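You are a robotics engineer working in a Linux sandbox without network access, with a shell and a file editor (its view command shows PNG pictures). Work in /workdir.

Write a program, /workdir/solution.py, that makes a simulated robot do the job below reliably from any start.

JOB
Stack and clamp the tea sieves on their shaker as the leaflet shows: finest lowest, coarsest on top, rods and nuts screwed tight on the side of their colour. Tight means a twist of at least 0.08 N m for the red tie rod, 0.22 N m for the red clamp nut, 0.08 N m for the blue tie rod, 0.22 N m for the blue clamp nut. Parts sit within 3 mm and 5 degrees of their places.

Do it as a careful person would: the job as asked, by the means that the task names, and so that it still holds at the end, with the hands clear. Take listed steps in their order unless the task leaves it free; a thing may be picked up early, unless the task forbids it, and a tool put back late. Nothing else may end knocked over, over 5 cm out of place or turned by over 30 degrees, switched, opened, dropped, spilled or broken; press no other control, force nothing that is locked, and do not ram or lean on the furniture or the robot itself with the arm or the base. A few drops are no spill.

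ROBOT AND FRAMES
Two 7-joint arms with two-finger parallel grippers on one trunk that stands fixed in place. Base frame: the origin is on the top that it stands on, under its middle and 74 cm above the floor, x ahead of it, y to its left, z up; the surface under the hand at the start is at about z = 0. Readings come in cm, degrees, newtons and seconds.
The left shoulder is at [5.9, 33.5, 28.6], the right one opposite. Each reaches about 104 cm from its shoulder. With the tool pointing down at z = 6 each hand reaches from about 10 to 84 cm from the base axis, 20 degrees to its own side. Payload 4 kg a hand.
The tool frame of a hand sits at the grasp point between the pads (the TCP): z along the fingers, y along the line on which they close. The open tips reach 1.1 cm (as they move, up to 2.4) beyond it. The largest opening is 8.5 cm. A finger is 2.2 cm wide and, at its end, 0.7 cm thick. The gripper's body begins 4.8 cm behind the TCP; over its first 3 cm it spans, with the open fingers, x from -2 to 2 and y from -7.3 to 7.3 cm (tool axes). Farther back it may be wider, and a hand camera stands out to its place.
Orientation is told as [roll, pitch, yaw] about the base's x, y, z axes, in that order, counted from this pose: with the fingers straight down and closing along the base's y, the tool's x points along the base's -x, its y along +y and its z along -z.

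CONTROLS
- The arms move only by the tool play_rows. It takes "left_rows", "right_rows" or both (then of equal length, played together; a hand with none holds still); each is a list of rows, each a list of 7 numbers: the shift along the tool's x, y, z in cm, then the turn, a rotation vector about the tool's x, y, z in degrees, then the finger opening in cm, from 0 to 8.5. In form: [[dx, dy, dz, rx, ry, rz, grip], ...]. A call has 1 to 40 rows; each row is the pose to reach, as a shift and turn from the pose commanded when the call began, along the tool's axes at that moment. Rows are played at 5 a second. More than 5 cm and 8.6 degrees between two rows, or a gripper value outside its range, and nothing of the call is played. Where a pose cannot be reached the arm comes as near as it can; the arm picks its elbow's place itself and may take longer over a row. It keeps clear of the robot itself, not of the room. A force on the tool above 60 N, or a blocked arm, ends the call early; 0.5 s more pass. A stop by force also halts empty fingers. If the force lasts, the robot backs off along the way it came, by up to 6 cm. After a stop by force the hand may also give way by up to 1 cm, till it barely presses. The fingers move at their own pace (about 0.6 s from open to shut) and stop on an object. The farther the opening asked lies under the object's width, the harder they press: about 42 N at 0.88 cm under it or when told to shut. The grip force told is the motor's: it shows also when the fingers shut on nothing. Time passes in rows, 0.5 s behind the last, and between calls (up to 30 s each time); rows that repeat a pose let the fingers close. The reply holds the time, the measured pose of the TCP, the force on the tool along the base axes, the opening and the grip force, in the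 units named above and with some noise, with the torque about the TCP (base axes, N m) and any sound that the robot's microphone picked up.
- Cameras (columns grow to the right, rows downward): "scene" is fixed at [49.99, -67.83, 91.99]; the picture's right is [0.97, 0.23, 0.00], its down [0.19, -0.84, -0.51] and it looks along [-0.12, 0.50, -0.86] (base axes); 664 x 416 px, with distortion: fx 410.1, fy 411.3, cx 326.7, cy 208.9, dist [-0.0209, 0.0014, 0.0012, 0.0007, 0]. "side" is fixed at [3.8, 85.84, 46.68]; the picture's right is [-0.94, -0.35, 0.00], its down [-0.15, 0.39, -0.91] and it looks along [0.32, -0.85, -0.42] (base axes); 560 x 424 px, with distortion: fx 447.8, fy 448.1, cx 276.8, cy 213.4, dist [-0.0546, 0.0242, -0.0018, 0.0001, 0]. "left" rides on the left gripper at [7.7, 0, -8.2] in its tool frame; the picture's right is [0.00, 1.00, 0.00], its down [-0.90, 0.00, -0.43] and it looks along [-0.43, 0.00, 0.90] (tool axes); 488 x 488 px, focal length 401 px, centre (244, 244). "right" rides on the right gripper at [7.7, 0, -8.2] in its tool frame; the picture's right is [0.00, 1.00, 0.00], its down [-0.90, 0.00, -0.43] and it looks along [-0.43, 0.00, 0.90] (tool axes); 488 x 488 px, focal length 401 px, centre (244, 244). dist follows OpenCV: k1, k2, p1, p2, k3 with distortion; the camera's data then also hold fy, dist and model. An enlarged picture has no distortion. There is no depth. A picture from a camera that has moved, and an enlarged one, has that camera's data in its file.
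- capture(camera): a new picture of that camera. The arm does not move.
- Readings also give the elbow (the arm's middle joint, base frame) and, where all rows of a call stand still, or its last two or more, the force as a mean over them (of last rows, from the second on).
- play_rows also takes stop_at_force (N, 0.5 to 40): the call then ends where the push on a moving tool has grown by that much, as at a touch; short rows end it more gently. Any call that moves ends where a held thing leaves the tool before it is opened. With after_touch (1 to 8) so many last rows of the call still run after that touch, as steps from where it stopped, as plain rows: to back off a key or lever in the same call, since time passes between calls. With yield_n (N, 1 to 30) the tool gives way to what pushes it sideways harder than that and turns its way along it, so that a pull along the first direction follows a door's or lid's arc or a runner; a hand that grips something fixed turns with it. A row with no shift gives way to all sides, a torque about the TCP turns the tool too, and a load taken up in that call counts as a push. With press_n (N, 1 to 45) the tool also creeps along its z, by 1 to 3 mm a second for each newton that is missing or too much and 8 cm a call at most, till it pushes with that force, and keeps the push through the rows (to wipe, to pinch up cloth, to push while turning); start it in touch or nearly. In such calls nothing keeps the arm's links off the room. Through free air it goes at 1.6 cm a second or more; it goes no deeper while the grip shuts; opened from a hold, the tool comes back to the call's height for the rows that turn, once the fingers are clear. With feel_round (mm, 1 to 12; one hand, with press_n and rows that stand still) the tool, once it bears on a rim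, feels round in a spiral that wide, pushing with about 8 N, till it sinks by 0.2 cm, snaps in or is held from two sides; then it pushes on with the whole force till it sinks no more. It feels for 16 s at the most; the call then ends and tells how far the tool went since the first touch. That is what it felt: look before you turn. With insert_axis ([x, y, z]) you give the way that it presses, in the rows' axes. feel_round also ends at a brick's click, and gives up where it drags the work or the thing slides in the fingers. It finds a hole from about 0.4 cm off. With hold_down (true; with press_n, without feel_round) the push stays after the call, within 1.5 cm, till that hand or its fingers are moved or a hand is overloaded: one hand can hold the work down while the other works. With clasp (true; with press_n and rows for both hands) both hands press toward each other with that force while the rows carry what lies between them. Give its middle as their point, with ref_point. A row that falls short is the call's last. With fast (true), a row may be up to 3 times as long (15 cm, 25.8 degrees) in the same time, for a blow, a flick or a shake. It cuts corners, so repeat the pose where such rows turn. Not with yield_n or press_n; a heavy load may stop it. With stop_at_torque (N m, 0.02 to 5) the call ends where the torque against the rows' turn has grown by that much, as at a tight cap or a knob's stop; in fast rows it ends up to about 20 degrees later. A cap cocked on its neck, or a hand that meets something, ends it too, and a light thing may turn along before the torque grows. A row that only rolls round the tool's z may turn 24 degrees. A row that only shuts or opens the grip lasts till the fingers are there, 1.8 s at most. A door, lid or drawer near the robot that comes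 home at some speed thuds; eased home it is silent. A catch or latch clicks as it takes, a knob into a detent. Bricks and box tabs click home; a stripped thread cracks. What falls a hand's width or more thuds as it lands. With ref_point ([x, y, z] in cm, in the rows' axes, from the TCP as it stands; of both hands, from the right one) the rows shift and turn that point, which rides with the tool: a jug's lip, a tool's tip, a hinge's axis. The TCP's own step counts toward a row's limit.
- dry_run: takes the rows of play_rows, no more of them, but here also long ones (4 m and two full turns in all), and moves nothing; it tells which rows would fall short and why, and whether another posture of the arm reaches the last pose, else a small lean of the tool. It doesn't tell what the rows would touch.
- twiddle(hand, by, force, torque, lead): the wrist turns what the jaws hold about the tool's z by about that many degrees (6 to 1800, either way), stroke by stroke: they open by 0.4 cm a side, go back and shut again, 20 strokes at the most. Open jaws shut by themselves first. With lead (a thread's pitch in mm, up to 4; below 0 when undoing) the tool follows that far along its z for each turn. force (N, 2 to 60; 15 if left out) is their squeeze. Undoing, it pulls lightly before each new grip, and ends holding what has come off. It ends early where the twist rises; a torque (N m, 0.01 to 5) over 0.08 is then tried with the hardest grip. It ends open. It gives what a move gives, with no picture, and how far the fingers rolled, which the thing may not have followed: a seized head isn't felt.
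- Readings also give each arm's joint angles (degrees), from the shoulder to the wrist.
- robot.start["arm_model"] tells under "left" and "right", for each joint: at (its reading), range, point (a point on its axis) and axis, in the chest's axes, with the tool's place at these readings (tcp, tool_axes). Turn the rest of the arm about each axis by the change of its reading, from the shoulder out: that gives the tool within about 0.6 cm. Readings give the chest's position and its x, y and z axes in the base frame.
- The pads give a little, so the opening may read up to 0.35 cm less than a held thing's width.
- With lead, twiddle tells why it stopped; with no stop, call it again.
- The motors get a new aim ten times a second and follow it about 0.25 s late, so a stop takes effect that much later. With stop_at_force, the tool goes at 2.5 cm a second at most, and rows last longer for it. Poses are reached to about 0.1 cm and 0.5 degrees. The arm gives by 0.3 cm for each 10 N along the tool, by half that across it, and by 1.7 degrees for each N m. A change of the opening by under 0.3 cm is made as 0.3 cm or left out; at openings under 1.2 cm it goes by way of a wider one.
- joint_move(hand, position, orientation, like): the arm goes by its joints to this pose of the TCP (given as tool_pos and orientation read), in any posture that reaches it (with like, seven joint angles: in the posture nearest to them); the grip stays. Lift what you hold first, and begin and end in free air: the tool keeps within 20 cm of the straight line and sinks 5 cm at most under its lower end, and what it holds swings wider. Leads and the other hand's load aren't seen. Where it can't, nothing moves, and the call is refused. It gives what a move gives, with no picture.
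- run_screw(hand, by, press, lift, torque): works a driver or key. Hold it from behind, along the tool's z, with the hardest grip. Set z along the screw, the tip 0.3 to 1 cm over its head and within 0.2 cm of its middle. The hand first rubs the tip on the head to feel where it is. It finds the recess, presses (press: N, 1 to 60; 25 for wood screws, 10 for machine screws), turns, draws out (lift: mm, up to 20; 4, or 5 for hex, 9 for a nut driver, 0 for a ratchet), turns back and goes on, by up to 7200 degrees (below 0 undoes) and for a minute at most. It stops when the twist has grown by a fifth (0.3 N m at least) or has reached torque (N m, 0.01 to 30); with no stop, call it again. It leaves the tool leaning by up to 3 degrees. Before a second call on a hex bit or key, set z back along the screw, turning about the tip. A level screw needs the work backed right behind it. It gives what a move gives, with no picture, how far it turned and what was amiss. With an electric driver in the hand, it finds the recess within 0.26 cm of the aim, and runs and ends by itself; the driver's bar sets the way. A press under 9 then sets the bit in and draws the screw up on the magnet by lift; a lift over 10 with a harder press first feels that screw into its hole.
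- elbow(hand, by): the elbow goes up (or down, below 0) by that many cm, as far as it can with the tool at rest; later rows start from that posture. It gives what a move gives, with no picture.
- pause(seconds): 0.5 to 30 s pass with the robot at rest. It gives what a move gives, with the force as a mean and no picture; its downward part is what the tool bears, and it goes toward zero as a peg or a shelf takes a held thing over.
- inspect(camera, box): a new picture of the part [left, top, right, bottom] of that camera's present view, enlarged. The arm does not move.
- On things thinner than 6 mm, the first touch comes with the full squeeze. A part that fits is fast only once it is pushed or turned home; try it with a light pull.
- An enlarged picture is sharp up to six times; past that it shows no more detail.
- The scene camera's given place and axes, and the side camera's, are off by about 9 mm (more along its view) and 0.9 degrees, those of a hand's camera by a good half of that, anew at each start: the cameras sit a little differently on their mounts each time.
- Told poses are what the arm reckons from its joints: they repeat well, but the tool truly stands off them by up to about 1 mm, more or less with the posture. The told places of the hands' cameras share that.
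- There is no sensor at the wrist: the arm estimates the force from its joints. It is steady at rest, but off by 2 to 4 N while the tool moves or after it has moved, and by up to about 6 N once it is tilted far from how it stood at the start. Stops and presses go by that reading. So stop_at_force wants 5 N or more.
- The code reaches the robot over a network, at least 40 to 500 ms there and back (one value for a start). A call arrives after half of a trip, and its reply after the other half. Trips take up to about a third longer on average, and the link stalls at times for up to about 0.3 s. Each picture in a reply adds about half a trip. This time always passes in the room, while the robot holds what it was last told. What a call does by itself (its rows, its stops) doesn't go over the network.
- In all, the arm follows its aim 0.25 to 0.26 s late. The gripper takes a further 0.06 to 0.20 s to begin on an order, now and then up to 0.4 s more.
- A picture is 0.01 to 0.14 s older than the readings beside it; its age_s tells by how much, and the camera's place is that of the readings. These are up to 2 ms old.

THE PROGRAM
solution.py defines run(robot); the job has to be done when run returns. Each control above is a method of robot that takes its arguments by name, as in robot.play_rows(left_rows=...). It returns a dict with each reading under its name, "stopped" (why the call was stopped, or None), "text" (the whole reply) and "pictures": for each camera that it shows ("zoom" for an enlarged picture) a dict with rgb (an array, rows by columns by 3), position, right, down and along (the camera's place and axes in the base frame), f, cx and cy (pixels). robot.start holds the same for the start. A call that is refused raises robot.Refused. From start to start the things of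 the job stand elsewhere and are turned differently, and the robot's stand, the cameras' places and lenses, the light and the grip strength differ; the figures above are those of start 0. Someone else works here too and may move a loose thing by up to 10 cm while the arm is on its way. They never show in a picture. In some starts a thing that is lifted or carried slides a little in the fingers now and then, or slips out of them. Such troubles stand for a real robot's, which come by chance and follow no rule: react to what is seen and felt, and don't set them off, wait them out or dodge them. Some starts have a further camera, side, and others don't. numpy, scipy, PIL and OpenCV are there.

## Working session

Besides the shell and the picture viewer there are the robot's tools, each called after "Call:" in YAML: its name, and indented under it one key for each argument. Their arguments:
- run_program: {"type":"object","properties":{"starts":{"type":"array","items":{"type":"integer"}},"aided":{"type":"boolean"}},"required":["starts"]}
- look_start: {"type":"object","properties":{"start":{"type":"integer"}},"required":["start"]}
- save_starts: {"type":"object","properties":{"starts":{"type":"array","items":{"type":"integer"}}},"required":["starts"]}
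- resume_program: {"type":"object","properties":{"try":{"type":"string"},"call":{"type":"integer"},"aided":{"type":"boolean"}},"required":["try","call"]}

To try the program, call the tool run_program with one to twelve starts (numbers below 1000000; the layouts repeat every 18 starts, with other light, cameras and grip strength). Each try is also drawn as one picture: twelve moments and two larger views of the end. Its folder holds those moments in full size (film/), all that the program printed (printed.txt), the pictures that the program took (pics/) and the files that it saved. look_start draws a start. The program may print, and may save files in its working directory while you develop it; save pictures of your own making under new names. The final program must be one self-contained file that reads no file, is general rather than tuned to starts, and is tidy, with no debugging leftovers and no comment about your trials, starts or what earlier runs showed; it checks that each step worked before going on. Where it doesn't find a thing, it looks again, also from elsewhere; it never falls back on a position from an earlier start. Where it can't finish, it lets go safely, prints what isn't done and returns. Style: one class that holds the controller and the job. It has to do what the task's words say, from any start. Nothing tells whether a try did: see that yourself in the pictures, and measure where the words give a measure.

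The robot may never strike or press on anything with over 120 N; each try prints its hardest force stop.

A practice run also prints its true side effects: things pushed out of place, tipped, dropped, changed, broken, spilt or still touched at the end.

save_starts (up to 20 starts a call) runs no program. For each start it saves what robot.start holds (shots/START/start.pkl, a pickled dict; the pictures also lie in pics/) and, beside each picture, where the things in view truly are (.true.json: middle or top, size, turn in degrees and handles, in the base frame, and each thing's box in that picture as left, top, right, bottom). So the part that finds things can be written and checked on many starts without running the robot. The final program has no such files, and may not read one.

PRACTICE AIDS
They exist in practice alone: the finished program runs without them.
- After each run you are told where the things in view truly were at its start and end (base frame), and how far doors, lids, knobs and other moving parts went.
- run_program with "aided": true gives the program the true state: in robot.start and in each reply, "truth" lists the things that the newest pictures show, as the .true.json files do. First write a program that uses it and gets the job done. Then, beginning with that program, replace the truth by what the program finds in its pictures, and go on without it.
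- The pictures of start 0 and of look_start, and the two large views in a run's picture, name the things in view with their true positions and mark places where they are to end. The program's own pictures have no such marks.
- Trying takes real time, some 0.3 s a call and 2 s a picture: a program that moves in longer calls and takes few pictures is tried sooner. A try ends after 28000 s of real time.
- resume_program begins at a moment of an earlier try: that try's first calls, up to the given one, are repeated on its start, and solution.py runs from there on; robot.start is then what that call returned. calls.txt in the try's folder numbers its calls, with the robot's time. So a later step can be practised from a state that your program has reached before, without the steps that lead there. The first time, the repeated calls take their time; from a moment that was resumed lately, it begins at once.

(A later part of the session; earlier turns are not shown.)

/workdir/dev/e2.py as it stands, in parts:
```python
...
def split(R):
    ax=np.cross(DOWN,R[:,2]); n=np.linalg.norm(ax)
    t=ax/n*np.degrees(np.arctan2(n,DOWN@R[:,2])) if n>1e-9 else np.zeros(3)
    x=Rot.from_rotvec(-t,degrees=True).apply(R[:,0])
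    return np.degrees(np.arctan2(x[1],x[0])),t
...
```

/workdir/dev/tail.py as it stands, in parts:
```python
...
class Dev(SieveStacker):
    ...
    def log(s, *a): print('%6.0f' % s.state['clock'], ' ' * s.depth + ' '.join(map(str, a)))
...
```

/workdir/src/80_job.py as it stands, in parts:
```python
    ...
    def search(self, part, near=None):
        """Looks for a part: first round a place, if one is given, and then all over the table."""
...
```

View /workdir/runs/014_start7/film.png

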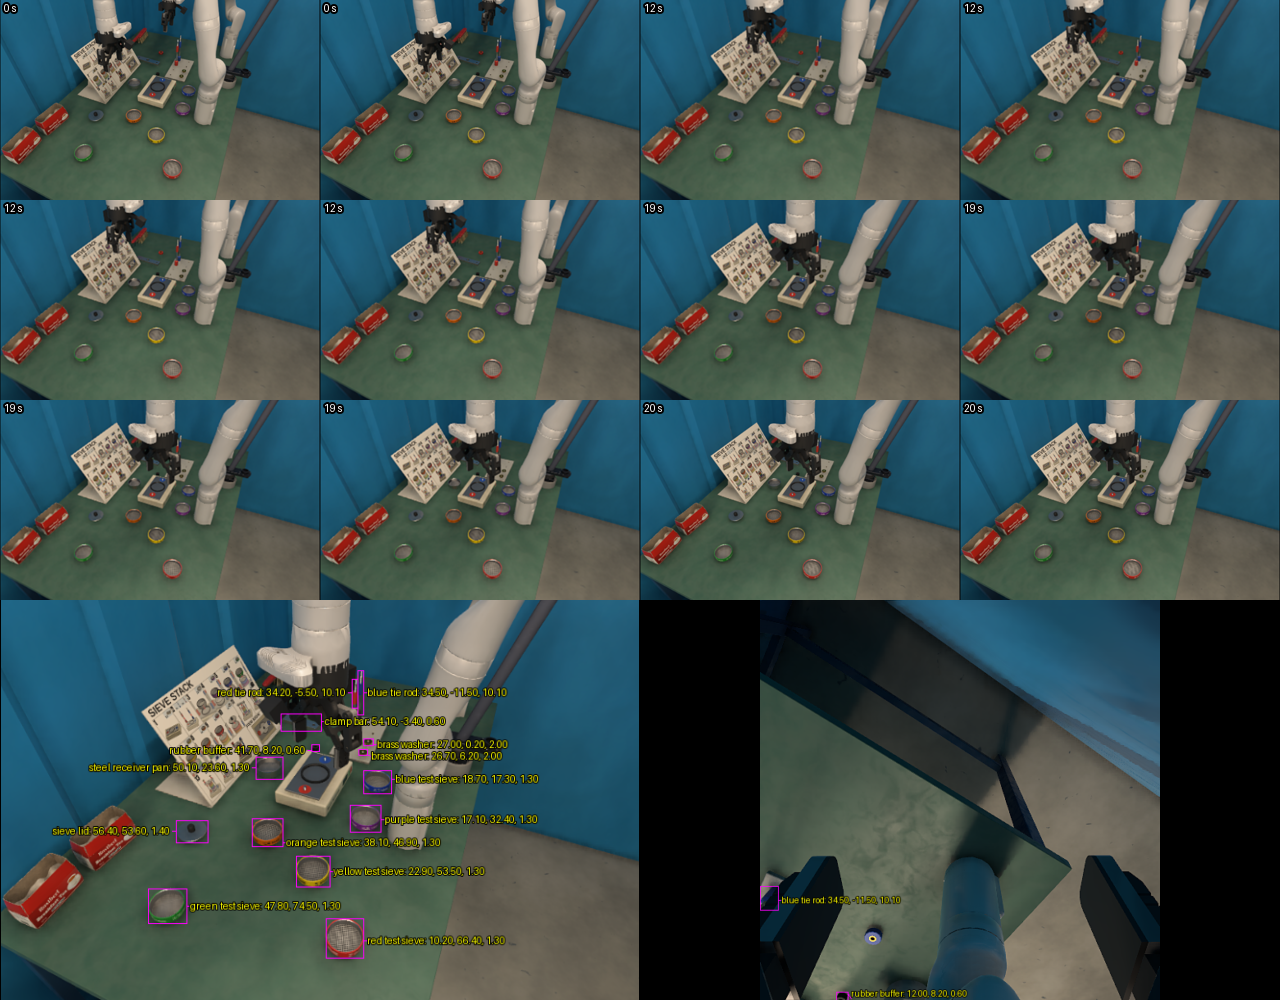

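```bash
cd /workdir && for k in 10 11 14 15 9; do echo "#### $k"; grep -B4 -A1 -m1 Setback runs/014_start$k/log.txt | cut -c1-200; done; grep -B3 -A3 Setback runs/014_start11/log.txt | cut -c1-200; grep -A12 '!!' runs/014_start5/log.txt | cut -c1-200; cat runs/014_start7/printed.txt; python3 -c "
import pickle
for k in range(20):
    s=pickle.load(open(f'shots/{k}/start.pkl','rb'))
    print(k,{c:[round(float(x)) for x in p['position']] for c,p in s['pictures'].items() if c in('scene','side')})
"
```

```text
#### 10
   147 solve_mount (view#14,view#15,view#16,view#17) [34.57 15.05  5.  ] 90.13 [0. 0. 0. 0. 0. 0.] -> <mount=[ 0.97 -0.54 -0.99  0.07 -0.3  -0.62] middle=[34.49 14.96  5.  ] angle=89.65 marks=11.72 sp
   147 stock [0, 1, 2, 3, 4, 5, 6, 7] red_tie_rod:[ 25.3 -13.4   1. ]0.90 blue_tie_rod:[ 26.  -19.4   1. ]0.83 receiver_pan:[39.5 32.   0.1]0.88 purple_sieve:[36.6 46.1  0.1]0.79 blue_sieve:[18.4 31.2
   147 ===== red tie rod call 67
   147 plan_grasp red tie rod -> <hand=left heading=297.00 pitch=0 cost=0.23 gap=3.43>
Setback: the left hand did not get to its place (None)
   165 recover red tie rod -> None
#### 11
   786 plan_grasp green sieve -> <hand=left heading=0.00 pitch=0 cost=0.39 gap=1.31>
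   790 measure view#52 sieve <[43.81 33.37  0.03] lean[-0.   0.2]> (0) 0.50 -> <[43.81 33.36  0.04] lean[-0.   0.1] sh0.73>
   797 grasp green sieve <hand=left heading=0.00 pitch=0 cost=0.39 gap=1.31> -> True
   802 put_on RAISED the left hand did not get to its place (None)
Setback: the left hand did not get to its place (None)
   803 held view#53 True [0.05 0.02 2.35] [-0.  -0.2] sh0.66 gap 7.59 bias [ 0.05  0.03 -0.  ]
#### 14
   707 measure view#37 sieve <[ 34.57 -14.94   5.  ] lean[0. 0.]> (5.00) 0.60 -> <[ 34.57 -14.92   5.04] lean[-0.1  0. ] sh0.90>
   707 seated right receiver pan -> True
   707 ===== purple sieve call 184
   707 plan_grasp purple sieve -> <hand=right heading=72.00 pitch=0 cost=2.24 gap=1.29>
Setback: the right hand did not get to its place (None)
   711 recover purple sieve -> None
#### 15
   828 measure view#55 sieve <[ 34.57 -15.02  10.7 ] lean[0. 0.]> (10.70) 0.60 -> <[ 34.53 -15.01  10.74] lean[0.1 0.1] sh0.68>
   828 seated left green sieve -> True
   828 ===== yellow sieve call 279
   828 plan_grasp yellow sieve -> <hand=right heading=81.00 pitch=0 cost=0.53 gap=1.33>
Setback: the right hand did not get to its place (None)
   854 recover yellow sieve -> None
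#### 9
  1066 measure view#85 bar <[ 34.51 -15.03  19.3 ] lean[0. 0.]> (19.30) 0.60 -> <[ 34.55 -15.01  19.28] lean[0. 0.] sh0.76>
  1066 seated right clamp bar -> True
  1066 ===== buffer of the red rod call 424
  1066 plan_grasp buffer of the red rod -> <hand=left heading=189.00 pitch=0 cost=1.95 gap=0.36>
Setback: the left hand did not get to its place (None)
  1085 recover buffer of the red rod -> None
   790 measure view#52 sieve <[43.81 33.37  0.03] lean[-0.   0.2]> (0) 0.50 -> <[43.81 33.36  0.04] lean[-0.   0.1] sh0.73>
   797 grasp green sieve <hand=left heading=0.00 pitch=0 cost=0.39 gap=1.31> -> True
   802 put_on RAISED the left hand did not get to its place (None)
Setback: the left hand did not get to its place (None)
   803 held view#53 True [0.05 0.02 2.35] [-0.  -0.2] sh0.66 gap 7.59 bias [ 0.05  0.03 -0.  ]
   806 held view#54 True [0.03 0.02 2.35] [ 0.3 -0.3] sh0.69 gap 7.59 bias [0.03 0.03 0.  ]
   810 * 263 play_rows left [31.96 17.05  2.38] F [-0.4, 0.2, 1.2] gap 7.59 q7 -83.7 stopped in row 9 (left hand): ASKED; the comm {'stopped in row 9 (left hand)': "the force on the tool changed by as
--
   821 measure view#57 sieve <[31.96 16.99  0.05] lean[0.1 0.2]> (0) 0.50 -> <[31.99 17.01  0.01] lean[0.1 0.2] sh0.77>
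   828 grasp green sieve <hand=left heading=324.00 pitch=0 cost=0.54 gap=1.32> -> True
   831 put_on RAISED the left hand did not get to its place (None)
Setback: the left hand did not get to its place (None)
   832 held view#58 True [0.01 0.02 2.29] [-0.2 -0. ] sh0.68 gap 7.59 bias [0.03 0.07 0.02]
   835 held view#59 True [-0.01  0.02  2.29] [0.1 0. ] sh0.71 gap 7.59 bias [ 0.05  0.03 -0.01]
   839 * 287 play_rows left [30.1  16.99  2.32] F [-0.9, 0.4, 0.4] gap 7.59 q7 -85.9 stopped in row 9 (left hand): ASKED; the comm {'stopped in row 9 (left hand)': "the force on the tool changed by as
--
   850 measure view#62 sieve <[30.05 17.    0.05] lean[0.2 0.2]> (0) 0.50 -> <[30.04 16.98  0.03] lean[0.1 0.1] sh0.78>
   858 grasp green sieve <hand=left heading=324.00 pitch=0 cost=0.57 gap=1.33> -> True
   860 put_on RAISED the left hand did not get to its place (None)
Setback: the left hand did not get to its place (None)
   861 held view#63 True [-0.04  0.01  2.38] [0.  0.3] sh0.72 gap 7.56 bias [ 0.01  0.02 -0.  ]
   864 held view#64 True [-0.06  0.    2.39] [0.3 0.3] sh0.64 gap 7.56 bias [ 0.03  0.03 -0.  ]
   868 * 311 play_rows left [26.02 14.97  2.41] F [-1.4, -0.1, 0.5] gap 7.56 q7 -88.6 stopped in row 8 (left hand): ASKED; the comm {'stopped in row 8 (left hand)': "the force on the tool changed by a
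   807 !! 268 play_rows the green sieve has left the fingers stopped in row 18 (left hand): the held thing left the tool; the commanded pose is now the measured one [([32.08, 18.14, 12.59], 6.85)] Non
   807 put_on RAISED the green sieve has left the fingers
Setback: the green sieve has left the fingers
   811 stock [55] green_sieve:[32.9 19.9  0.1]0.75
   811 search green sieve [32.09 18.14 12.61] -> None
   811 recover green sieve -> None
   811 plan_grasp green sieve -> <hand=left heading=333.00 pitch=0 cost=0.53 gap=1.36>
   816 stock [56] green_sieve:[32.9 19.9  0.1]0.76
   818 measure view#57 sieve <[32.91 19.87  0.08] lean[0.3 0.3]> (0) 0.80 -> <[32.91 19.87  0.04] lean[0.1 0.2] sh0.74>
   818 plan_grasp green sieve -> <hand=left heading=333.00 pitch=0 cost=0.55 gap=1.32>
   822 measure view#58 sieve <[32.91 19.87  0.04] lean[0.1 0.2]> (0) 0.50 -> <[32.92 19.87  0.04] lean[0.1 0.2] sh0.74>
   830 grasp green sieve <hand=left heading=333.00 pitch=0 cost=0.55 gap=1.32> -> True
   835 held view#59 True [0.03 0.01 2.39] [-0.3 -0.1] sh0.66 gap 7.6 bias [-0.02 -0.01 -0.  ]
0 {'scene': [50, -68, 92], 'side': [4, 86, 47]}
1 {'scene': [25, 99, 81], 'side': [-18, 139, 61]}
2 {'scene': [35, -67, 79], 'side': [-11, 134, 47]}
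3 {'scene': [12, -75, 65], 'side': [38, 88, 56]}
4 {'scene': [-1, -5, 112], 'side': [-52, 96, 69]}
5 {'scene': [30, -58, 90], 'side': [-17, 10, 142]}
6 {'scene': [6, -89, 92], 'side': [70, 65, 33]}
7 {'scene': [-2, 109, 80], 'side': [50, 129, 36]}
8 {'scene': [-20, -61, 96], 'side': [-43, -85, 46]}
9 {'scene': [45, 96, 91], 'side': [11, 79, 41]}
10 {'scene': [19, 101, 69], 'side': [-41, -52, 36]}
11 {'scene': [55, 98, 89], 'side': [-41, -82, 38]}
12 {'scene': [68, -69, 82], 'side': [2, -10, 112]}
13 {'scene': [-26, 27, 78], 'side': [53, 65, 36]}
14 {'scene': [-15, -86, 78], 'side': [42, 84, 46]}
15 {'scene': [-24, -63, 125], 'side': [6, 112, 52]}
16 {'scene': [34, -66, 87], 'side': [-2, 97, 50]}
17 {'scene': [-42, 63, 97], 'side': [15, 75, 49]}
18 {'scene': [-37, -71, 113], 'side': [35, 90, 44]}
19 {'scene': [62, -40, 96], 'side': [-22, 137, 62]}
```

```bash
cd /workdir && awk '$2>146 && $2<167' runs/014_start10/calls.txt; echo; awk '$2>796 && $2<803' runs/014_start11/calls.txt; echo; awk '$2>706 && $2<712' runs/014_start14/calls.txt; echo;  awk '$2>827 && $2<855' runs/014_start15/calls.txt; echo; awk '$2>1141 && $2<1147' runs/014_start2/calls.txt; echo;  awk '$2>1065 && $2<1086' runs/014_start9/calls.txt
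cat > solution.py <<'EOF'
def run(robot):
    print(robot.start["text"][:1500])
EOF
```

```text
66 147.1 s pause
67 147.2 s capture
68 165.2 s play_rows
69 166.3 s play_rows

254 796.2 s play_rows
255 797.1 s play_rows
256 801.6 s play_rows
257 802.7 s pause
258 802.7 s inspect

182 706.1 s play_rows
183 707.2 s pause
184 707.4 s inspect
185 711.3 s play_rows

278 828.2 s pause
279 828.3 s inspect
280 837.2 s play_rows
281 842.1 s play_rows
282 851.1 s play_rows
283 853.8 s play_rows
284 854.9 s play_rows

453 1141.4 s play_rows
454 1142.4 s play_rows
455 1145.6 s play_rows
456 1146.7 s pause
457 1146.8 s capture

422 1065.2 s play_rows
423 1066.3 s pause
424 1066.4 s capture
425 1072.8 s play_rows
426 1081.8 s play_rows
427 1085.4 s play_rows
```

Call:
resume_program:
  try: "014_start10"
  call: 68

```text
start 10: the program ran to its end; ended at 165 s after 0 calls; force stops 0; side effects: none; picture: runs/015_start10/film.png
truly, at the start (base frame, cm): steel receiver pan middle [39.5, 32.0, 1.3], turned -79.0 degrees; purple test sieve middle [36.7, 46.0, 1.3], turned -81.0 degrees; blue test sieve middle [18.5, 31.0, 1.3], turned 5.0 degrees; green test sieve middle [40.6, 59.3, 1.3], turned -55.0 degrees; yellow test sieve middle [23.8, 44.4, 1.3], turned -50.0 degrees; orange test sieve middle [14.3, 19.4, 1.3], turned -27.0 degrees; red test sieve middle [13.2, 56.6, 1.3], turned 165.0 degrees; sieve lid middle [56.7, 48.3, 1.4], turned 8.0 degrees; clamp bar middle [20.4, -28.5, 0.6], turned -177.0 degrees; rubber buffer middle [26.3, -2.4, 1.6], turned 34.0 degrees; brass washer middle [17.2, -2.0, 2.0], turned -85.0 degrees; rubber buffer middle [46.8, -0.6, 0.6], turned -156.0 degrees; brass washer middle [17.7, -8.0, 2.0], turned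 -85.0 degrees; red tie rod middle [25.3, -13.3, 10.1], turned -85.0 degrees; blue tie rod middle [25.8, -19.3, 10.1], turned -85.0 degrees; red clamp nut middle [13.6, 9.9, 0.8], turned -66.0 degrees
truly, at the end (base frame, cm): steel receiver pan middle [39.5, 32.0, 1.3], turned -79.0 degrees; purple test sieve middle [36.7, 46.0, 1.3], turned -81.0 degrees; blue test sieve middle [18.5, 31.0, 1.3], turned 5.0 degrees; green test sieve middle [40.6, 59.3, 1.3], turned -55.0 degrees; yellow test sieve middle [23.8, 44.4, 1.3], turned -50.0 degrees; orange test sieve middle [14.3, 19.4, 1.3], turned -27.0 degrees; red test sieve middle [13.2, 56.6, 1.3], turned 165.0 degrees; sieve lid middle [56.7, 48.3, 1.4], turned 8.0 degrees; clamp bar middle [20.4, -28.5, 0.6], turned -177.0 degrees; rubber buffer middle [26.3, -2.4, 1.6], turned 34.0 degrees; brass washer middle [17.2, -2.0, 2.0], turned -85.0 degrees; rubber buffer middle [46.8, -0.6, 0.6], turned -156.0 degrees; brass washer middle [17.7, -8.0, 2.0], turned -85.0 degrees; red tie rod middle [25.3, -13.3, 10.1], turned -85.0 degrees; blue tie rod middle [25.8, -19.3, 10.1], turned -85.0 degrees; red clamp nut middle [13.6, 9.9, 0.8], turned -66.0 degrees
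clock: 165.2
left_tool_pos: [31.79, 2.35, 29.28]
left_orientation: [0.2, 0.1, 132.2]
left_wrist_force: [1.2, 1.2, -1.4]
left_wrist_torque: [-0.27, 0.29, 0.18]
left_finger_gap: 8.53
left_grip_force: 0.1
left_joint angles: [175.4, -37.1, 91.5, 95.1, 37.1, 84.9, -39.5]
left_elbow: [30.91, 33.82, 62.49]
left hand out of reach, approached as far as the arm can: row 9 (row 9: joint 1 at its end (1 is at the shoulder); short by 0.8 cm and 1.0 degrees)
right_tool_pos: [18.55, -60.18, 42.03]
right_orientation: [-0.2, 0.0, 114.9]
right_wrist_force: [0.6, -0.9, -1.0]
right_wrist_torque: [0.29, -0.03, -0.06]
right_finger_gap: 8.53
right_grip_force: 0.1
right_joint angles: [-62.8, -2.0, 2.8, 87.7, -0.1, 94.3, 0.4]
right_elbow: [4.9, -32.01, 70.62]
left joints allow a turn about the tool's z of: [220.0, -140.0]
chest position: [-0.0, -0.01, 28.58]
chest axes: [[1.0, 0.0, 0.0], [0.0, 1.0, 0.0], [0.0, 0.0, 1.0]]
```

Call:
resume_program:
  try: "014_start11"
  call: 256

```text
start 11: the program ran to its end; ended at 802 s after 0 calls; force stops 0; side effects: sv sieve is still touched; picture: runs/016_start11/film.png
truly, at the start (base frame, cm): steel receiver pan middle [49.1, 3.9, 1.3], turned -89.0 degrees; purple test sieve middle [33.0, 13.9, 1.3], turned -51.0 degrees; blue test sieve middle [50.7, -9.1, 1.3], turned -107.0 degrees; green test sieve middle [43.8, 33.3, 1.3], turned -70.0 degrees; yellow test sieve middle [14.2, 3.5, 1.3], turned -71.0 degrees; orange test sieve middle [35.8, 3.0, 1.3], turned -45.0 degrees; red test sieve middle [7.9, 19.7, 1.3], turned -1.0 degrees; sieve lid middle [50.7, 18.5, 1.4], turned 52.0 degrees; clamp bar middle [44.6, -44.4, 0.6], turned -90.0 degrees; rubber buffer middle [11.2, -19.5, 0.6], turned -48.0 degrees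; brass washer middle [30.1, -38.2, 2.0], turned -100.0 degrees; rubber buffer middle [17.8, -34.4, 0.6], turned -54.0 degrees; brass washer middle [29.0, -44.1, 2.0], turned -100.0 degrees; red tie rod middle [34.8, -51.2, 10.1], turned -100.0 degrees; blue tie rod middle [33.8, -57.1, 10.1], turned -100.0 degrees; red clamp nut middle [51.3, -48.1, 0.8], turned 87.0 degrees
truly, at the end (base frame, cm): steel receiver pan middle [34.5, -15.0, 6.3], turned 12.0 degrees; purple test sieve middle [34.5, -15.0, 8.2], turned -47.0 degrees; blue test sieve middle [34.5, -15.0, 10.1], turned 142.0 degrees; green test sieve middle [40.0, 4.6, 6.0], turned -92.0 degrees; yellow test sieve middle [14.2, 3.5, 1.3], turned -71.0 degrees; orange test sieve middle [35.8, 3.0, 1.3], turned -45.0 degrees; red test sieve middle [7.9, 19.7, 1.3], turned -1.0 degrees; sieve lid middle [50.7, 18.5, 1.4], turned 52.0 degrees; clamp bar middle [44.6, -44.4, 0.6], turned -90.0 degrees; rubber buffer middle [11.2, -19.5, 0.6], turned -48.0 degrees; brass washer middle [30.1, -38.2, 2.0], turned -100.0 degrees; rubber buffer middle [17.8, -34.4, 0.6], turned -54.0 degrees; brass washer middle [29.0, -44.1, 2.0], turned -100.0 degrees; red tie rod middle [34.5, -8.0, 14.2], turned 9.0 degrees; blue tie rod middle [34.5, -22.0, 14.2], turned -37.0 degrees; red clamp nut middle [51.3, -48.1, 0.8], turned 87.0 degrees
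clock: 801.6
left_tool_pos: [39.98, 4.54, 7.06]
left_orientation: [-0.1, -0.3, 157.8]
left_wrist_force: [-2.1, 0.3, -0.8]
left_wrist_torque: [0.05, -0.27, -0.06]
left_finger_gap: 7.59
left_grip_force: 31.4
left_joint angles: [175.2, -72.5, 93.4, 106.8, 73.8, 82.1, -78.1]
left_elbow: [45.9, 35.1, 41.81]
left hand out of reach, approached as far as the arm can: row 19 (row 19: joint 1 at its end (1 is at the shoulder); short by 0.8 cm and 1.0 degrees)
right_tool_pos: [18.68, -60.15, 42.11]
right_orientation: [-0.1, 0.0, 114.8]
right_wrist_force: [-0.1, 0.7, 0.4]
right_wrist_torque: [-0.2, 0.11, -0.06]
right_finger_gap: 8.48
right_grip_force: 0.0
right_joint angles: [-12.6, -4.8, 48.2, 88.7, 3.5, 94.5, -4.2]
right_elbow: [2.9, -33.09, 70.6]
left joints allow a turn about the tool's z of: [250.0, -90.0]
chest position: [0.0, 0.0, 28.58]
chest axes: [[1.0, 0.0, 0.0], [0.0, 1.0, 0.0], [0.0, 0.0, 1.0]]
```

```bash
cd /workdir && cat > dev/tw.py <<'EOF'
import re,glob,sys
for f in sorted(glob.glob('runs/%s*/log.txt'%sys.argv[1])):
    o=[];cur=''
    for l in open(f):
        if ' twiddle ' in l:
            n=re.search(r"rolled': ([\d.-]+)",l).group(1)[:-2]
            cur+=n+('T' if 'torque asked' in l else 'H'+re.search(r'about ([\d.]+)',l).group(1) if 'too hard' in l else '' if re.search(r'q7 \S+  \{',l) else '?')+' '
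        if ' screw ' in l and cur: o.append(('r' if ' red' in l else 'b')+':'+cur); cur=''
    print(f[5:16],'| '.join(o))
EOF
python3 dev/tw.py 014; grep -h "lower\|feel" runs/014*/log.txt | awk '{print $3,$5}' | sort | awk '{a[$1]=a[$1]" "$2} END{for(k in a)print k,a[k]}' | sort -t'(' -k2 -n; grep -h "held view" runs/014*/log.txt | awk '{print}' | python3 -c "
import sys,re
for l in sys.stdin:
    m=re.search(r'\[(.*?)\] \[(.*?)\] sh(\S+) gap (\S+)',l); p=list(map(float,m[1].split())); a=list(map(float,m[2].split()))
    if abs(p[0])>.25 or abs(p[1])>.06 or abs(a[1])>1 or float(m[3])<.6: print(l.strip()[:90])
" | head -50; grep -h "sound\|heard" runs/014*/log.txt | cut -c1-300 | head
```

```text
014_start1/ r:960 890 460H0.17 600H0.17 90 
014_start10 
014_start11 r:880 880 379T 2T | b:880 880 404T 2T | r:870 880 150 | b:870 870 160 | r:130 | b:130 | r:130 | b:130 | r:130 | b:77T 2T | r:23T 2T | b:2T 1T 
014_start12 r:870 880 425T 770 90 
014_start14 r:850 870 446T 2T | b:870 880 405T 32T 16T 
014_start15 r:950 890 322T 2T | b:960 900 286T 2T 
014_start2/ r:950 900 312T 1T | b:870 940 310T 13T 
014_start3/ r:940 890 322T 2T | b:870 880 405T 2T | r:940 890 90 | b:880 870 150 | r:130 | b:130 | r:130 | b:130 | r:100T 11T | b:42T 11T | r:2T 2T | b:9T 2T 
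014_start5/ r:950 900 311T 17T | b:870 880 405T 13T | r:870 940 90 | b:870 880 150 | r:130 | b:130 | r:130 | b:130 | r:130 | b:77T 9T | r:11T 1T | b:2T 2T 
014_start6/ r:870 880 480T 225T 545 
014_start7/ 
014_start9/ r:880 880 379T 2T | b:880 880 379T 2T 
(0.0,  0.02 0.03 0.03 0.03 0.03 0.06
(5.0,  -0.01 -0.03 0.01 0.02 0.03 0.04 0.04
(5.8,  -0.01 -0.05 -0.08 -0.11 -0.11 -0.11 -0.11 -0.13 -0.13 -0.14 -0.16 -0.16 -0.20 -0.20 -0.21 -0.21 -0.23
(6.9,  -0.02 0.02 0.02 0.03 0.07 0.07
(8.8,  0.01 0.02 0.02 0.03 0.04 0.07
(10.7,  -0.03 0.01 0.02 0.05 0.06 0.07
(12.6,  0.02 0.03 0.04 0.05 0.06
(14.5,  -0.00 0.01 0.03 0.06 0.07
(16.4,  0.02 0.02 0.02 0.03 0.05
(18.3,  -0.04 -0.04 0.01 0.02 0.03
(19.3,  -0.06 -0.09 -0.11 -0.13
(20.5,  -0.07 -0.12 -0.19 -0.22 -0.28 -0.29
(21.7,  -0.01 -0.02 -0.02 -0.10 -0.16 -0.17
(22.8,  0.02 0.08 0.08 0.09 0.10 0.10 0.53 0.53 0.53 0.54
194 held view#23 True [ 0.03 -0.08 14.33] [-0.2  0.4] sh0.87 gap 1.57 bias [-0.    0.07 -0
197 held view#24 True [ 0.03 -0.08 14.33] [-0.2  0.4] sh0.85 gap 1.57 bias [ 0.03  0.04 -0
182 held view#23 True [-0.05  0.08 14.38] [-0.2 -0.3] sh0.78 gap 1.59 bias [-0.06 -0.06 -0
184 held view#24 True [-0.06  0.07 14.39] [-0.3 -0.3] sh0.79 gap 1.59 bias [-0.06 -0.06 -0
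822 held view#47 True [0.52 0.01 2.28] [-18.7  -0. ] sh0.61 gap 7.57 bias [-0.04  0.02  0.
826 held view#48 True [0.5  0.02 2.3 ] [-18.7  -0. ] sh0.61 gap 7.57 bias [-0.04  0.01  0.
1014 held view#70 True [-0.03  0.01  2.39] [-0.   0.2] sh0.59 gap 7.6 bias [-0.03 -0.    0
1057 held view#76 True [-0.01  0.01  2.29] [0.  0.4] sh0.59 gap 7.48 bias [-0.05 -0.01  0.
455 held view#29 True [-0.14  0.1  14.32] [-0.2 -0.5] sh0.84 gap 1.6 bias [-0.06  0.05 -0.
457 held view#30 True [-0.13  0.1  14.34] [-0.3 -0.5] sh0.86 gap 1.6 bias [-0.06  0.05 -0.
751 held view#41 True [-0.19 -0.02  2.84] [-3.3 -0.3] sh0.52 gap 7.44 bias [-0.02 -0.01 -0
759 held view#42 True [-0.2  -0.01  2.85] [-3.4 -0.3] sh0.55 gap 7.44 bias [-0.02 -0.03 -0
1032 held view#71 True [ 0.42 -0.    2.31] [-13.2   0.4] sh0.78 gap 7.48 bias [ 0.04  0.01
1036 held view#72 True [ 0.42 -0.    2.31] [-13.3   0.4] sh0.79 gap 7.48 bias [0.02 0.01 0
1441 held view#123 True [ 0.62 -0.03  2.62] [-25.4   0.2] sh0.76 gap 3.32 bias [-0.06  0.0
1445 held view#124 True [ 0.65 -0.03  2.58] [-25.5   0.4] sh0.77 gap 3.32 bias [-0.03  0.0
1452 held view#125 True [ 0.65 -0.04  2.58] [-25.5   0.6] sh0.77 gap 3.32 bias [-0.05  0.0
1455 held view#126 True [ 0.66 -0.04  2.57] [-25.7   0.6] sh0.79 gap 3.32 bias [-0.06  0.0
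1456 held view#127 True [ 0.67 -0.04  2.56] [-25.7   0.7] sh0.78 gap 3.32 bias [-0.06  0.0
986 held view#77 True [0.57 0.03 2.26] [-18.7  -0.2] sh0.67 gap 7.55 bias [-0.02  0.01  0.
990 held view#78 True [0.56 0.02 2.26] [-18.7  -0.2] sh0.67 gap 7.55 bias [-0.02  0.01 -0.
1313 held view#117 True [-0.01  0.02  2.3 ] [-0.5 -1.2] sh0.81 gap 2.59 bias [-0.05 -0.   
1412 held view#131 True [ 0.27 -0.01  2.47] [-8.4  0.3] sh0.72 gap 3.39 bias [ 0.12  0.05 
206 held view#23 True [-0.    0.08 14.43] [-0.6 -0.2] sh0.86 gap 1.59 bias [-0.1  -0.03 -0
211 held view#24 True [-0.01  0.08 14.48] [-0.7 -0.2] sh0.87 gap 1.59 bias [-0.11 -0.02 -0
220 held view#25 True [-0.03  0.11 14.5 ] [-0.7 -0.3] sh0.88 gap 1.59 bias [-0.08  0.01 -0
186 held view#23 True [ 0.06  0.07 14.36] [-0.5 -0.2] sh0.82 gap 1.6 bias [ 0.03  0.02 -0.
191 held view#24 True [ 0.05  0.07 14.4 ] [-0.6 -0.2] sh0.86 gap 1.6 bias [ 0.03  0.02 -0.
```

```bash
cd /workdir && cat > dev/mv.py <<'EOF'
import re,glob,sys,numpy as np
for f in sorted(glob.glob('runs/%s*/log.txt'%sys.argv[1])):
    first=None;cur=None;o=[]
    for l in open(f):
        if ' stock ' in l and first is None:
            first={m[0]:np.array(list(map(float,m[1].split()))) for m in re.findall(r'(\w+):\[(.*?)\]',l)}
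            o+=['miss:'+m for m in re.findall(r'(\w+):None',l)]
        if '=====' in l: cur='_'.join(l.split('===== ')[1].split()[:-2]); done=False
        if ' search ' in l: o.append('search:'+cur)
        if ' measure view' in l and not done:
            done=True; p=np.array(list(map(float,re.search(r'-> <\[(.*?)\]',l)[1].split())))
            if cur in first and np.linalg.norm((p-first[cur])[:2])>.6: o.append('%s %s->%s'%(cur,first[cur],p))
    print(f[5:16],o)
EOF
python3 dev/mv.py 01[34]; sed -n '/nut of the red rod call/,/seated/p' runs/014_start3/log.txt | cut -c1-210;  sed -n '/nut of the blue rod call/,/seated/p' runs/014_start3/log.txt | cut -c1-210
```

```text
013_start0/ ['search:purple_sieve', 'search:purple_sieve', 'search:purple_sieve', 'search:purple_sieve', 'search:purple_sieve', 'search:purple_sieve', 'search:purple_sieve', 'search:purple_sieve', 'search:purple_sieve']
013_start4/ ['search:blue_tie_rod', 'search:purple_sieve', 'search:purple_sieve', 'search:purple_sieve', 'search:purple_sieve', 'search:purple_sieve', 'search:blue_sieve', 'search:blue_sieve', 'search:blue_sieve', 'buffer_of_the_blue_rod [ 48.6 -43.8  -0. ]->[ 4.835e+01 -4.319e+01  3.000e-02]', 'nut_of_the_red_rod [47.5  6.6  0. ]->[3.990e+01 1.508e+01 2.000e-02]', 'search:nut_of_the_blue_rod']
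013_start8/ ['search:red_tie_rod']
014_start1/ []
  1408 ===== nut of the red rod call 593
  1408 plan_grasp nut of the red rod -> <hand=right heading=342.00 pitch=-26 cost=3.62 gap=0.44>
  1414 stock [119] nut_of_the_red_rod:[ 19.6 -37.4   0.1]0.83 nut_of_the_blue_rod:None
  1416 measure view#120 nut <[ 19.65 -37.44   0.12] lean[0.  0.2]> (0) 0.80 -> <[ 19.56 -37.42   0.02] lean[0. 0.] sh0.67>
  1416 plan_grasp nut of the red rod -> <hand=right heading=342.00 pitch=-26 cost=3.61 gap=0.44>
  1421 measure view#121 nut <[ 19.56 -37.42   0.02] lean[0. 0.]> (0) 0.50 -> <[ 19.59 -37.45   0.04] lean[0.  0.1] sh0.75>
  1430 grasp nut of the red rod <hand=right heading=342.00 pitch=-26 cost=3.61 gap=0.44> -> True
  1437 measure_tip right 1 [34.28  2.72 27.97] h105 t26.0 -> [34.46  2.06 23.3 ]
  1441 held view#123 True [ 0.62 -0.03  2.62] [-25.4   0.2] sh0.76 gap 3.32 bias [-0.06  0.02 -0.13]
  1445 held view#124 True [ 0.65 -0.03  2.58] [-25.5   0.4] sh0.77 gap 3.32 bias [-0.03  0.07 -0.14]
  1447 line_up [-0.05  0.07  0.92] -> [ 0.02 -0.02 -0.01] tilt 0.8 moves 1
  1449 * 620 play_rows right [34.39  2.64 25.94] F [-0.3, -1.2, 0.7] gap 3.32 q7 30.6 stopped in row 6 (right hand): ASKED; the com {'stopped in row 6 (right hand)': "the force on the tool changed by as much as
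  1449 lower (22.8, 6) 0.53 off [0.03 0.04] gap 3.32
  1451 * 621 play_rows right [34.39  2.66 25.94] F [0.1, -0.1, 1.5] gap 3.32 q7 30.4 stopped in row 4 (right hand): ASKED; the com {'stopped in row 4 (right hand)': "the force on the tool changed by as much as 
  1451 lower (22.8, 8) 0.53 off [0.04 0.06] gap 3.32
  1452 held view#125 True [ 0.65 -0.04  2.58] [-25.5   0.6] sh0.77 gap 3.32 bias [-0.05  0.02 -0.14]
  1455 held view#126 True [ 0.66 -0.04  2.57] [-25.7   0.6] sh0.79 gap 3.32 bias [-0.06  0.07 -0.13]
  1456 held view#127 True [ 0.67 -0.04  2.56] [-25.7   0.7] sh0.78 gap 3.32 bias [-0.06  0.07 -0.14]
  1465 line_up [0.03 0.01 0.9 ] -> [-0.01 -0.02  0.  ] tilt 0.1 moves 3
  1467 * 637 play_rows right [34.31  2.63 25.93] F [-0.1, -0.3, 1.1] gap 3.32 q7 30.0 stopped in row 6 (right hand): ASKED; the com {'stopped in row 6 (right hand)': "the force on the tool changed by as much as
  1467 lower (22.8, 6) 0.54 off [-0.01  0.04] gap 3.32
  1468 * 638 play_rows right [34.31  2.64 25.92] F [1.1, -0.3, 0.6] gap 3.32 q7 30.0 stopped in row 4 (right hand): ASKED; the com {'stopped in row 4 (right hand)': "the force on the tool changed by as much as 
  1468 lower (22.8, 8) 0.53 off [-0.01  0.05] gap 3.32
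  1472 * 639 play_rows right [34.24  2.81 25.4 ] F [-0.9, -0.9, 0.1] gap 3.32 q7 29.6 stopped in row 10 (right hand): it sank and bears again, or is held from two sides; the commanded pose is now the measured o
  1474 * 640 play_rows right [34.24  2.81 25.4 ] F [-0.7, -1.2, 0.3] gap 3.32 q7 29.6 stopped in row 3 (right hand): ASKED; the com {'stopped in row 3 (right hand)': "the force on the tool changed by as much as
  1474 lower (22.8, 6) 0.02 off [-0.09  0.2 ] gap 3.32
  1477 put_on -> True
  1478 measure view#128 nut <[34.46  2.06 22.8 ] lean[0. 0.]> (22.80) 0.60 -> <[34.4   2.18 22.81] lean[0. 0.] sh0.73>
  1478 seated right nut of the red rod -> True
  1654 ===== nut of the blue rod call 655
  1706 stock [129, 130, 131, 132, 133, 134, 135, 136] nut_of_the_blue_rod:[ 12.4 -16.6   0. ]0.89
  1706 search nut of the blue rod None -> None
  1706 plan_grasp nut of the blue rod -> <hand=left heading=279.00 pitch=0 cost=0.97 gap=0.48>
  1727 stock [137] nut_of_the_blue_rod:[ 12.4 -16.6   0. ]0.51
  1729 measure view#138 nut <[ 12.41 -16.59   0.03] lean[-0.   0.1]> (0) 0.80 -> <[ 12.42 -16.57   0.02] lean[0. 0.] sh0.70>
  1729 plan_grasp nut of the blue rod -> <hand=left heading=279.00 pitch=0 cost=0.97 gap=0.48>
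  1734 measure view#139 nut <[ 12.42 -16.57   0.02] lean[0. 0.]> (0) 0.50 -> <[ 12.43 -16.6    0.04] lean[0. 0.] sh0.73>
  1743 grasp nut of the blue rod <hand=left heading=279.00 pitch=0 cost=0.97 gap=0.48> -> True
  1748 measure_tip left -1 [ 34.55 -11.99  27.9 ] h-60 t0.2 -> [ 34.52 -11.96  23.31]
  1752 held view#141 True [-0.02 -0.01  2.54] [0.2 0.1] sh0.76 gap 3.36 bias [0.02 0.01 0.01]
  1755 held view#142 True [ 0.   -0.    2.52] [-0.  -0.1] sh0.77 gap 3.36 bias [ 0.   -0.   -0.01]
  1760 line_up [-0.03  0.02  0.89] -> [-0.02  0.03 -0.02] tilt 0.3 moves 2
  1762 * 711 play_rows left [ 34.53 -12.02  25.42] F [-1.4, -0.8, 0.8] gap 3.36 q7 -16.5 stopped in row 8 (left hand): ASKED; the comm {'stopped in row 8 (left hand)': "the force on the tool changed by as much 
  1762 lower (22.8, 6) 0.09 off [ 0.01 -0.07] gap 3.36
  1765 put_on -> True
  1766 measure view#143 nut <[ 34.52 -11.96  22.8 ] lean[0. 0.]> (22.80) 0.60 -> <[ 34.54 -11.97  22.83] lean[0. 0.] sh0.70>
  1766 seated left nut of the blue rod -> TrueTraceback (most recent call last):
  File "/workdir/dev/mv.py", line 8, in <module>
    if '=====' in l: cur='_'.join(l.split('===== ')[1].split()[:-2]); done=False
                                  ~~~~~~~~~~~~~~~~~^^^
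IndexError: list index out of range
```

```bash
cd /workdir && sed -i "s/if '=====' in l:/if ' ===== ' in l:/" dev/mv.py && python3 dev/mv.py 014; sed -n '/nut of the red rod call/,/grasp nut/p;/blue tie rod call/,/measure/p' runs/013_start4/log.txt | cut -c1-210; grep -n "nut_of_the_red_rod:" runs/013_start4/log.txt | cut -c1-250 | tail -5; grep -n "set_aside" -B14 runs/013_start4/log.txt | cut -c1-170
```

```text
014_start1/ []
014_start10 []
014_start11 []
014_start12 []
014_start14 []
014_start15 []
014_start2/ []
014_start3/ ['search:nut_of_the_blue_rod']
014_start5/ ['search:green_sieve']
014_start6/ []
014_start7/ []
014_start9/ []
   484 ===== blue tie rod call 132
   484 plan_grasp blue tie rod -> <hand=right heading=333.00 pitch=0 cost=0.31 gap=10.91>
   497 stock [26] blue_tie_rod:None
   501 stock [27] blue_tie_rod:[ 29.1 -44.2   0.9]0.69
   501 search blue tie rod [ 29.08 -44.17   0.91] -> None
   501 plan_grasp blue tie rod -> <hand=right heading=333.00 pitch=0 cost=0.29 gap=10.92>
   506 stock [28] blue_tie_rod:[ 29.6 -44.4   1. ]0.26
   508 measure view#29 rod <[ 29.62 -44.4    0.97] lean[-0.4 -0.5]> (1.00) 0.80 -> <[ 29.13 -44.13   0.99] lean[0. 0.] sh0.84>
  2052 ===== nut of the red rod call 926
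  2052 plan_grasp nut of the red rod -> <hand=left heading=333.00 pitch=0 cost=0.80 gap=0.46>
3:   144 stock [0, 1, 2, 3, 4, 5, 6, 7] red_tie_rod:[ 29.4 -38.1   1. ]0.76 blue_tie_rod:[ 29.3 -44.1   1. ]0.37 receiver_pan:[56.4 21.1  0.1]0.83 purple_sieve:[36.  30.2 -0. ]0.76 blue_sieve:[15.3  0.8  0.1]0.68 green_sieve:[27.5 45.4  0. ]0.70 yell
343:  2059 stock [140] nut_of_the_red_rod:[39.9 15.1  0. ]0.80 nut_of_the_blue_rod:None
235-  1576 plan_grasp clamp bar -> <hand=left heading=266.53 pitch=0 cost=3.06 gap=0.46>
236-  1582 stock [98] clamp_bar:[50.1  1.4 -0.1]0.83
237-  1584 measure view#99 bar <[50.13  1.4  -0.1 ] lean[ 0.1 -0. ]> (0) 0.80 -> <[50.13  1.39 -0.04] lean[-0.1  0. ] sh0.97>
238-  1584 plan_grasp clamp bar -> <hand=left heading=266.46 pitch=0 cost=3.32 gap=0.45>
239-  1584 plan_grasp nut of the red rod -> <hand=right heading=180.00 pitch=0 cost=6.48 gap=-0.07>
240-  1609 stock [100] clamp_bar:[50.2  1.2 -0.1]0.83
241-  1611 measure view#101 nut <[47.53  6.46  0.04] lean[0.  0.1]> (0) 0.80 -> <[47.27  6.46  0.37] lean[ 0.8 -5.4] sh0.59>
242-  1611 plan_grasp nut of the red rod -> <hand=right heading=180.00 pitch=0 cost=3.20 gap=0.22>
243-  1616 measure view#102 nut <[47.27  6.46  0.37] lean[ 0.8 -5.4]> (0) 0.50 -> <[47.4   6.44  0.47] lean[  0.2 -14. ] sh0.56>
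244-  1626 grasp nut of the red rod <hand=right heading=180.00 pitch=0 cost=3.20 gap=0.22> -> True
245-  1627 held view#103 True [-0.32  0.02  2.76] [9.2 0.1] sh0.74 gap 3.33 bias [ 0.07 -0.06 -0.1 ]
246-  1635 held view#104 True [-0.34  0.01  2.77] [9.7 0.4] sh0.70 gap 3.33 bias [ 0.03 -0.08 -0.09]
247-  1639 * 659 play_rows right [39.92 14.92  2.94] F [0.1, -0.8, 1.2] gap 3.33 q7 -35.5 stopped in row 9 (right hand): ASKED; the com {'stopped in row 9 (right hand)': 
248-  1639 lower (0.0, 7) 0.15 off [ 5.52 20.01] gap 3.33
249:  1642 set_aside -> None
```

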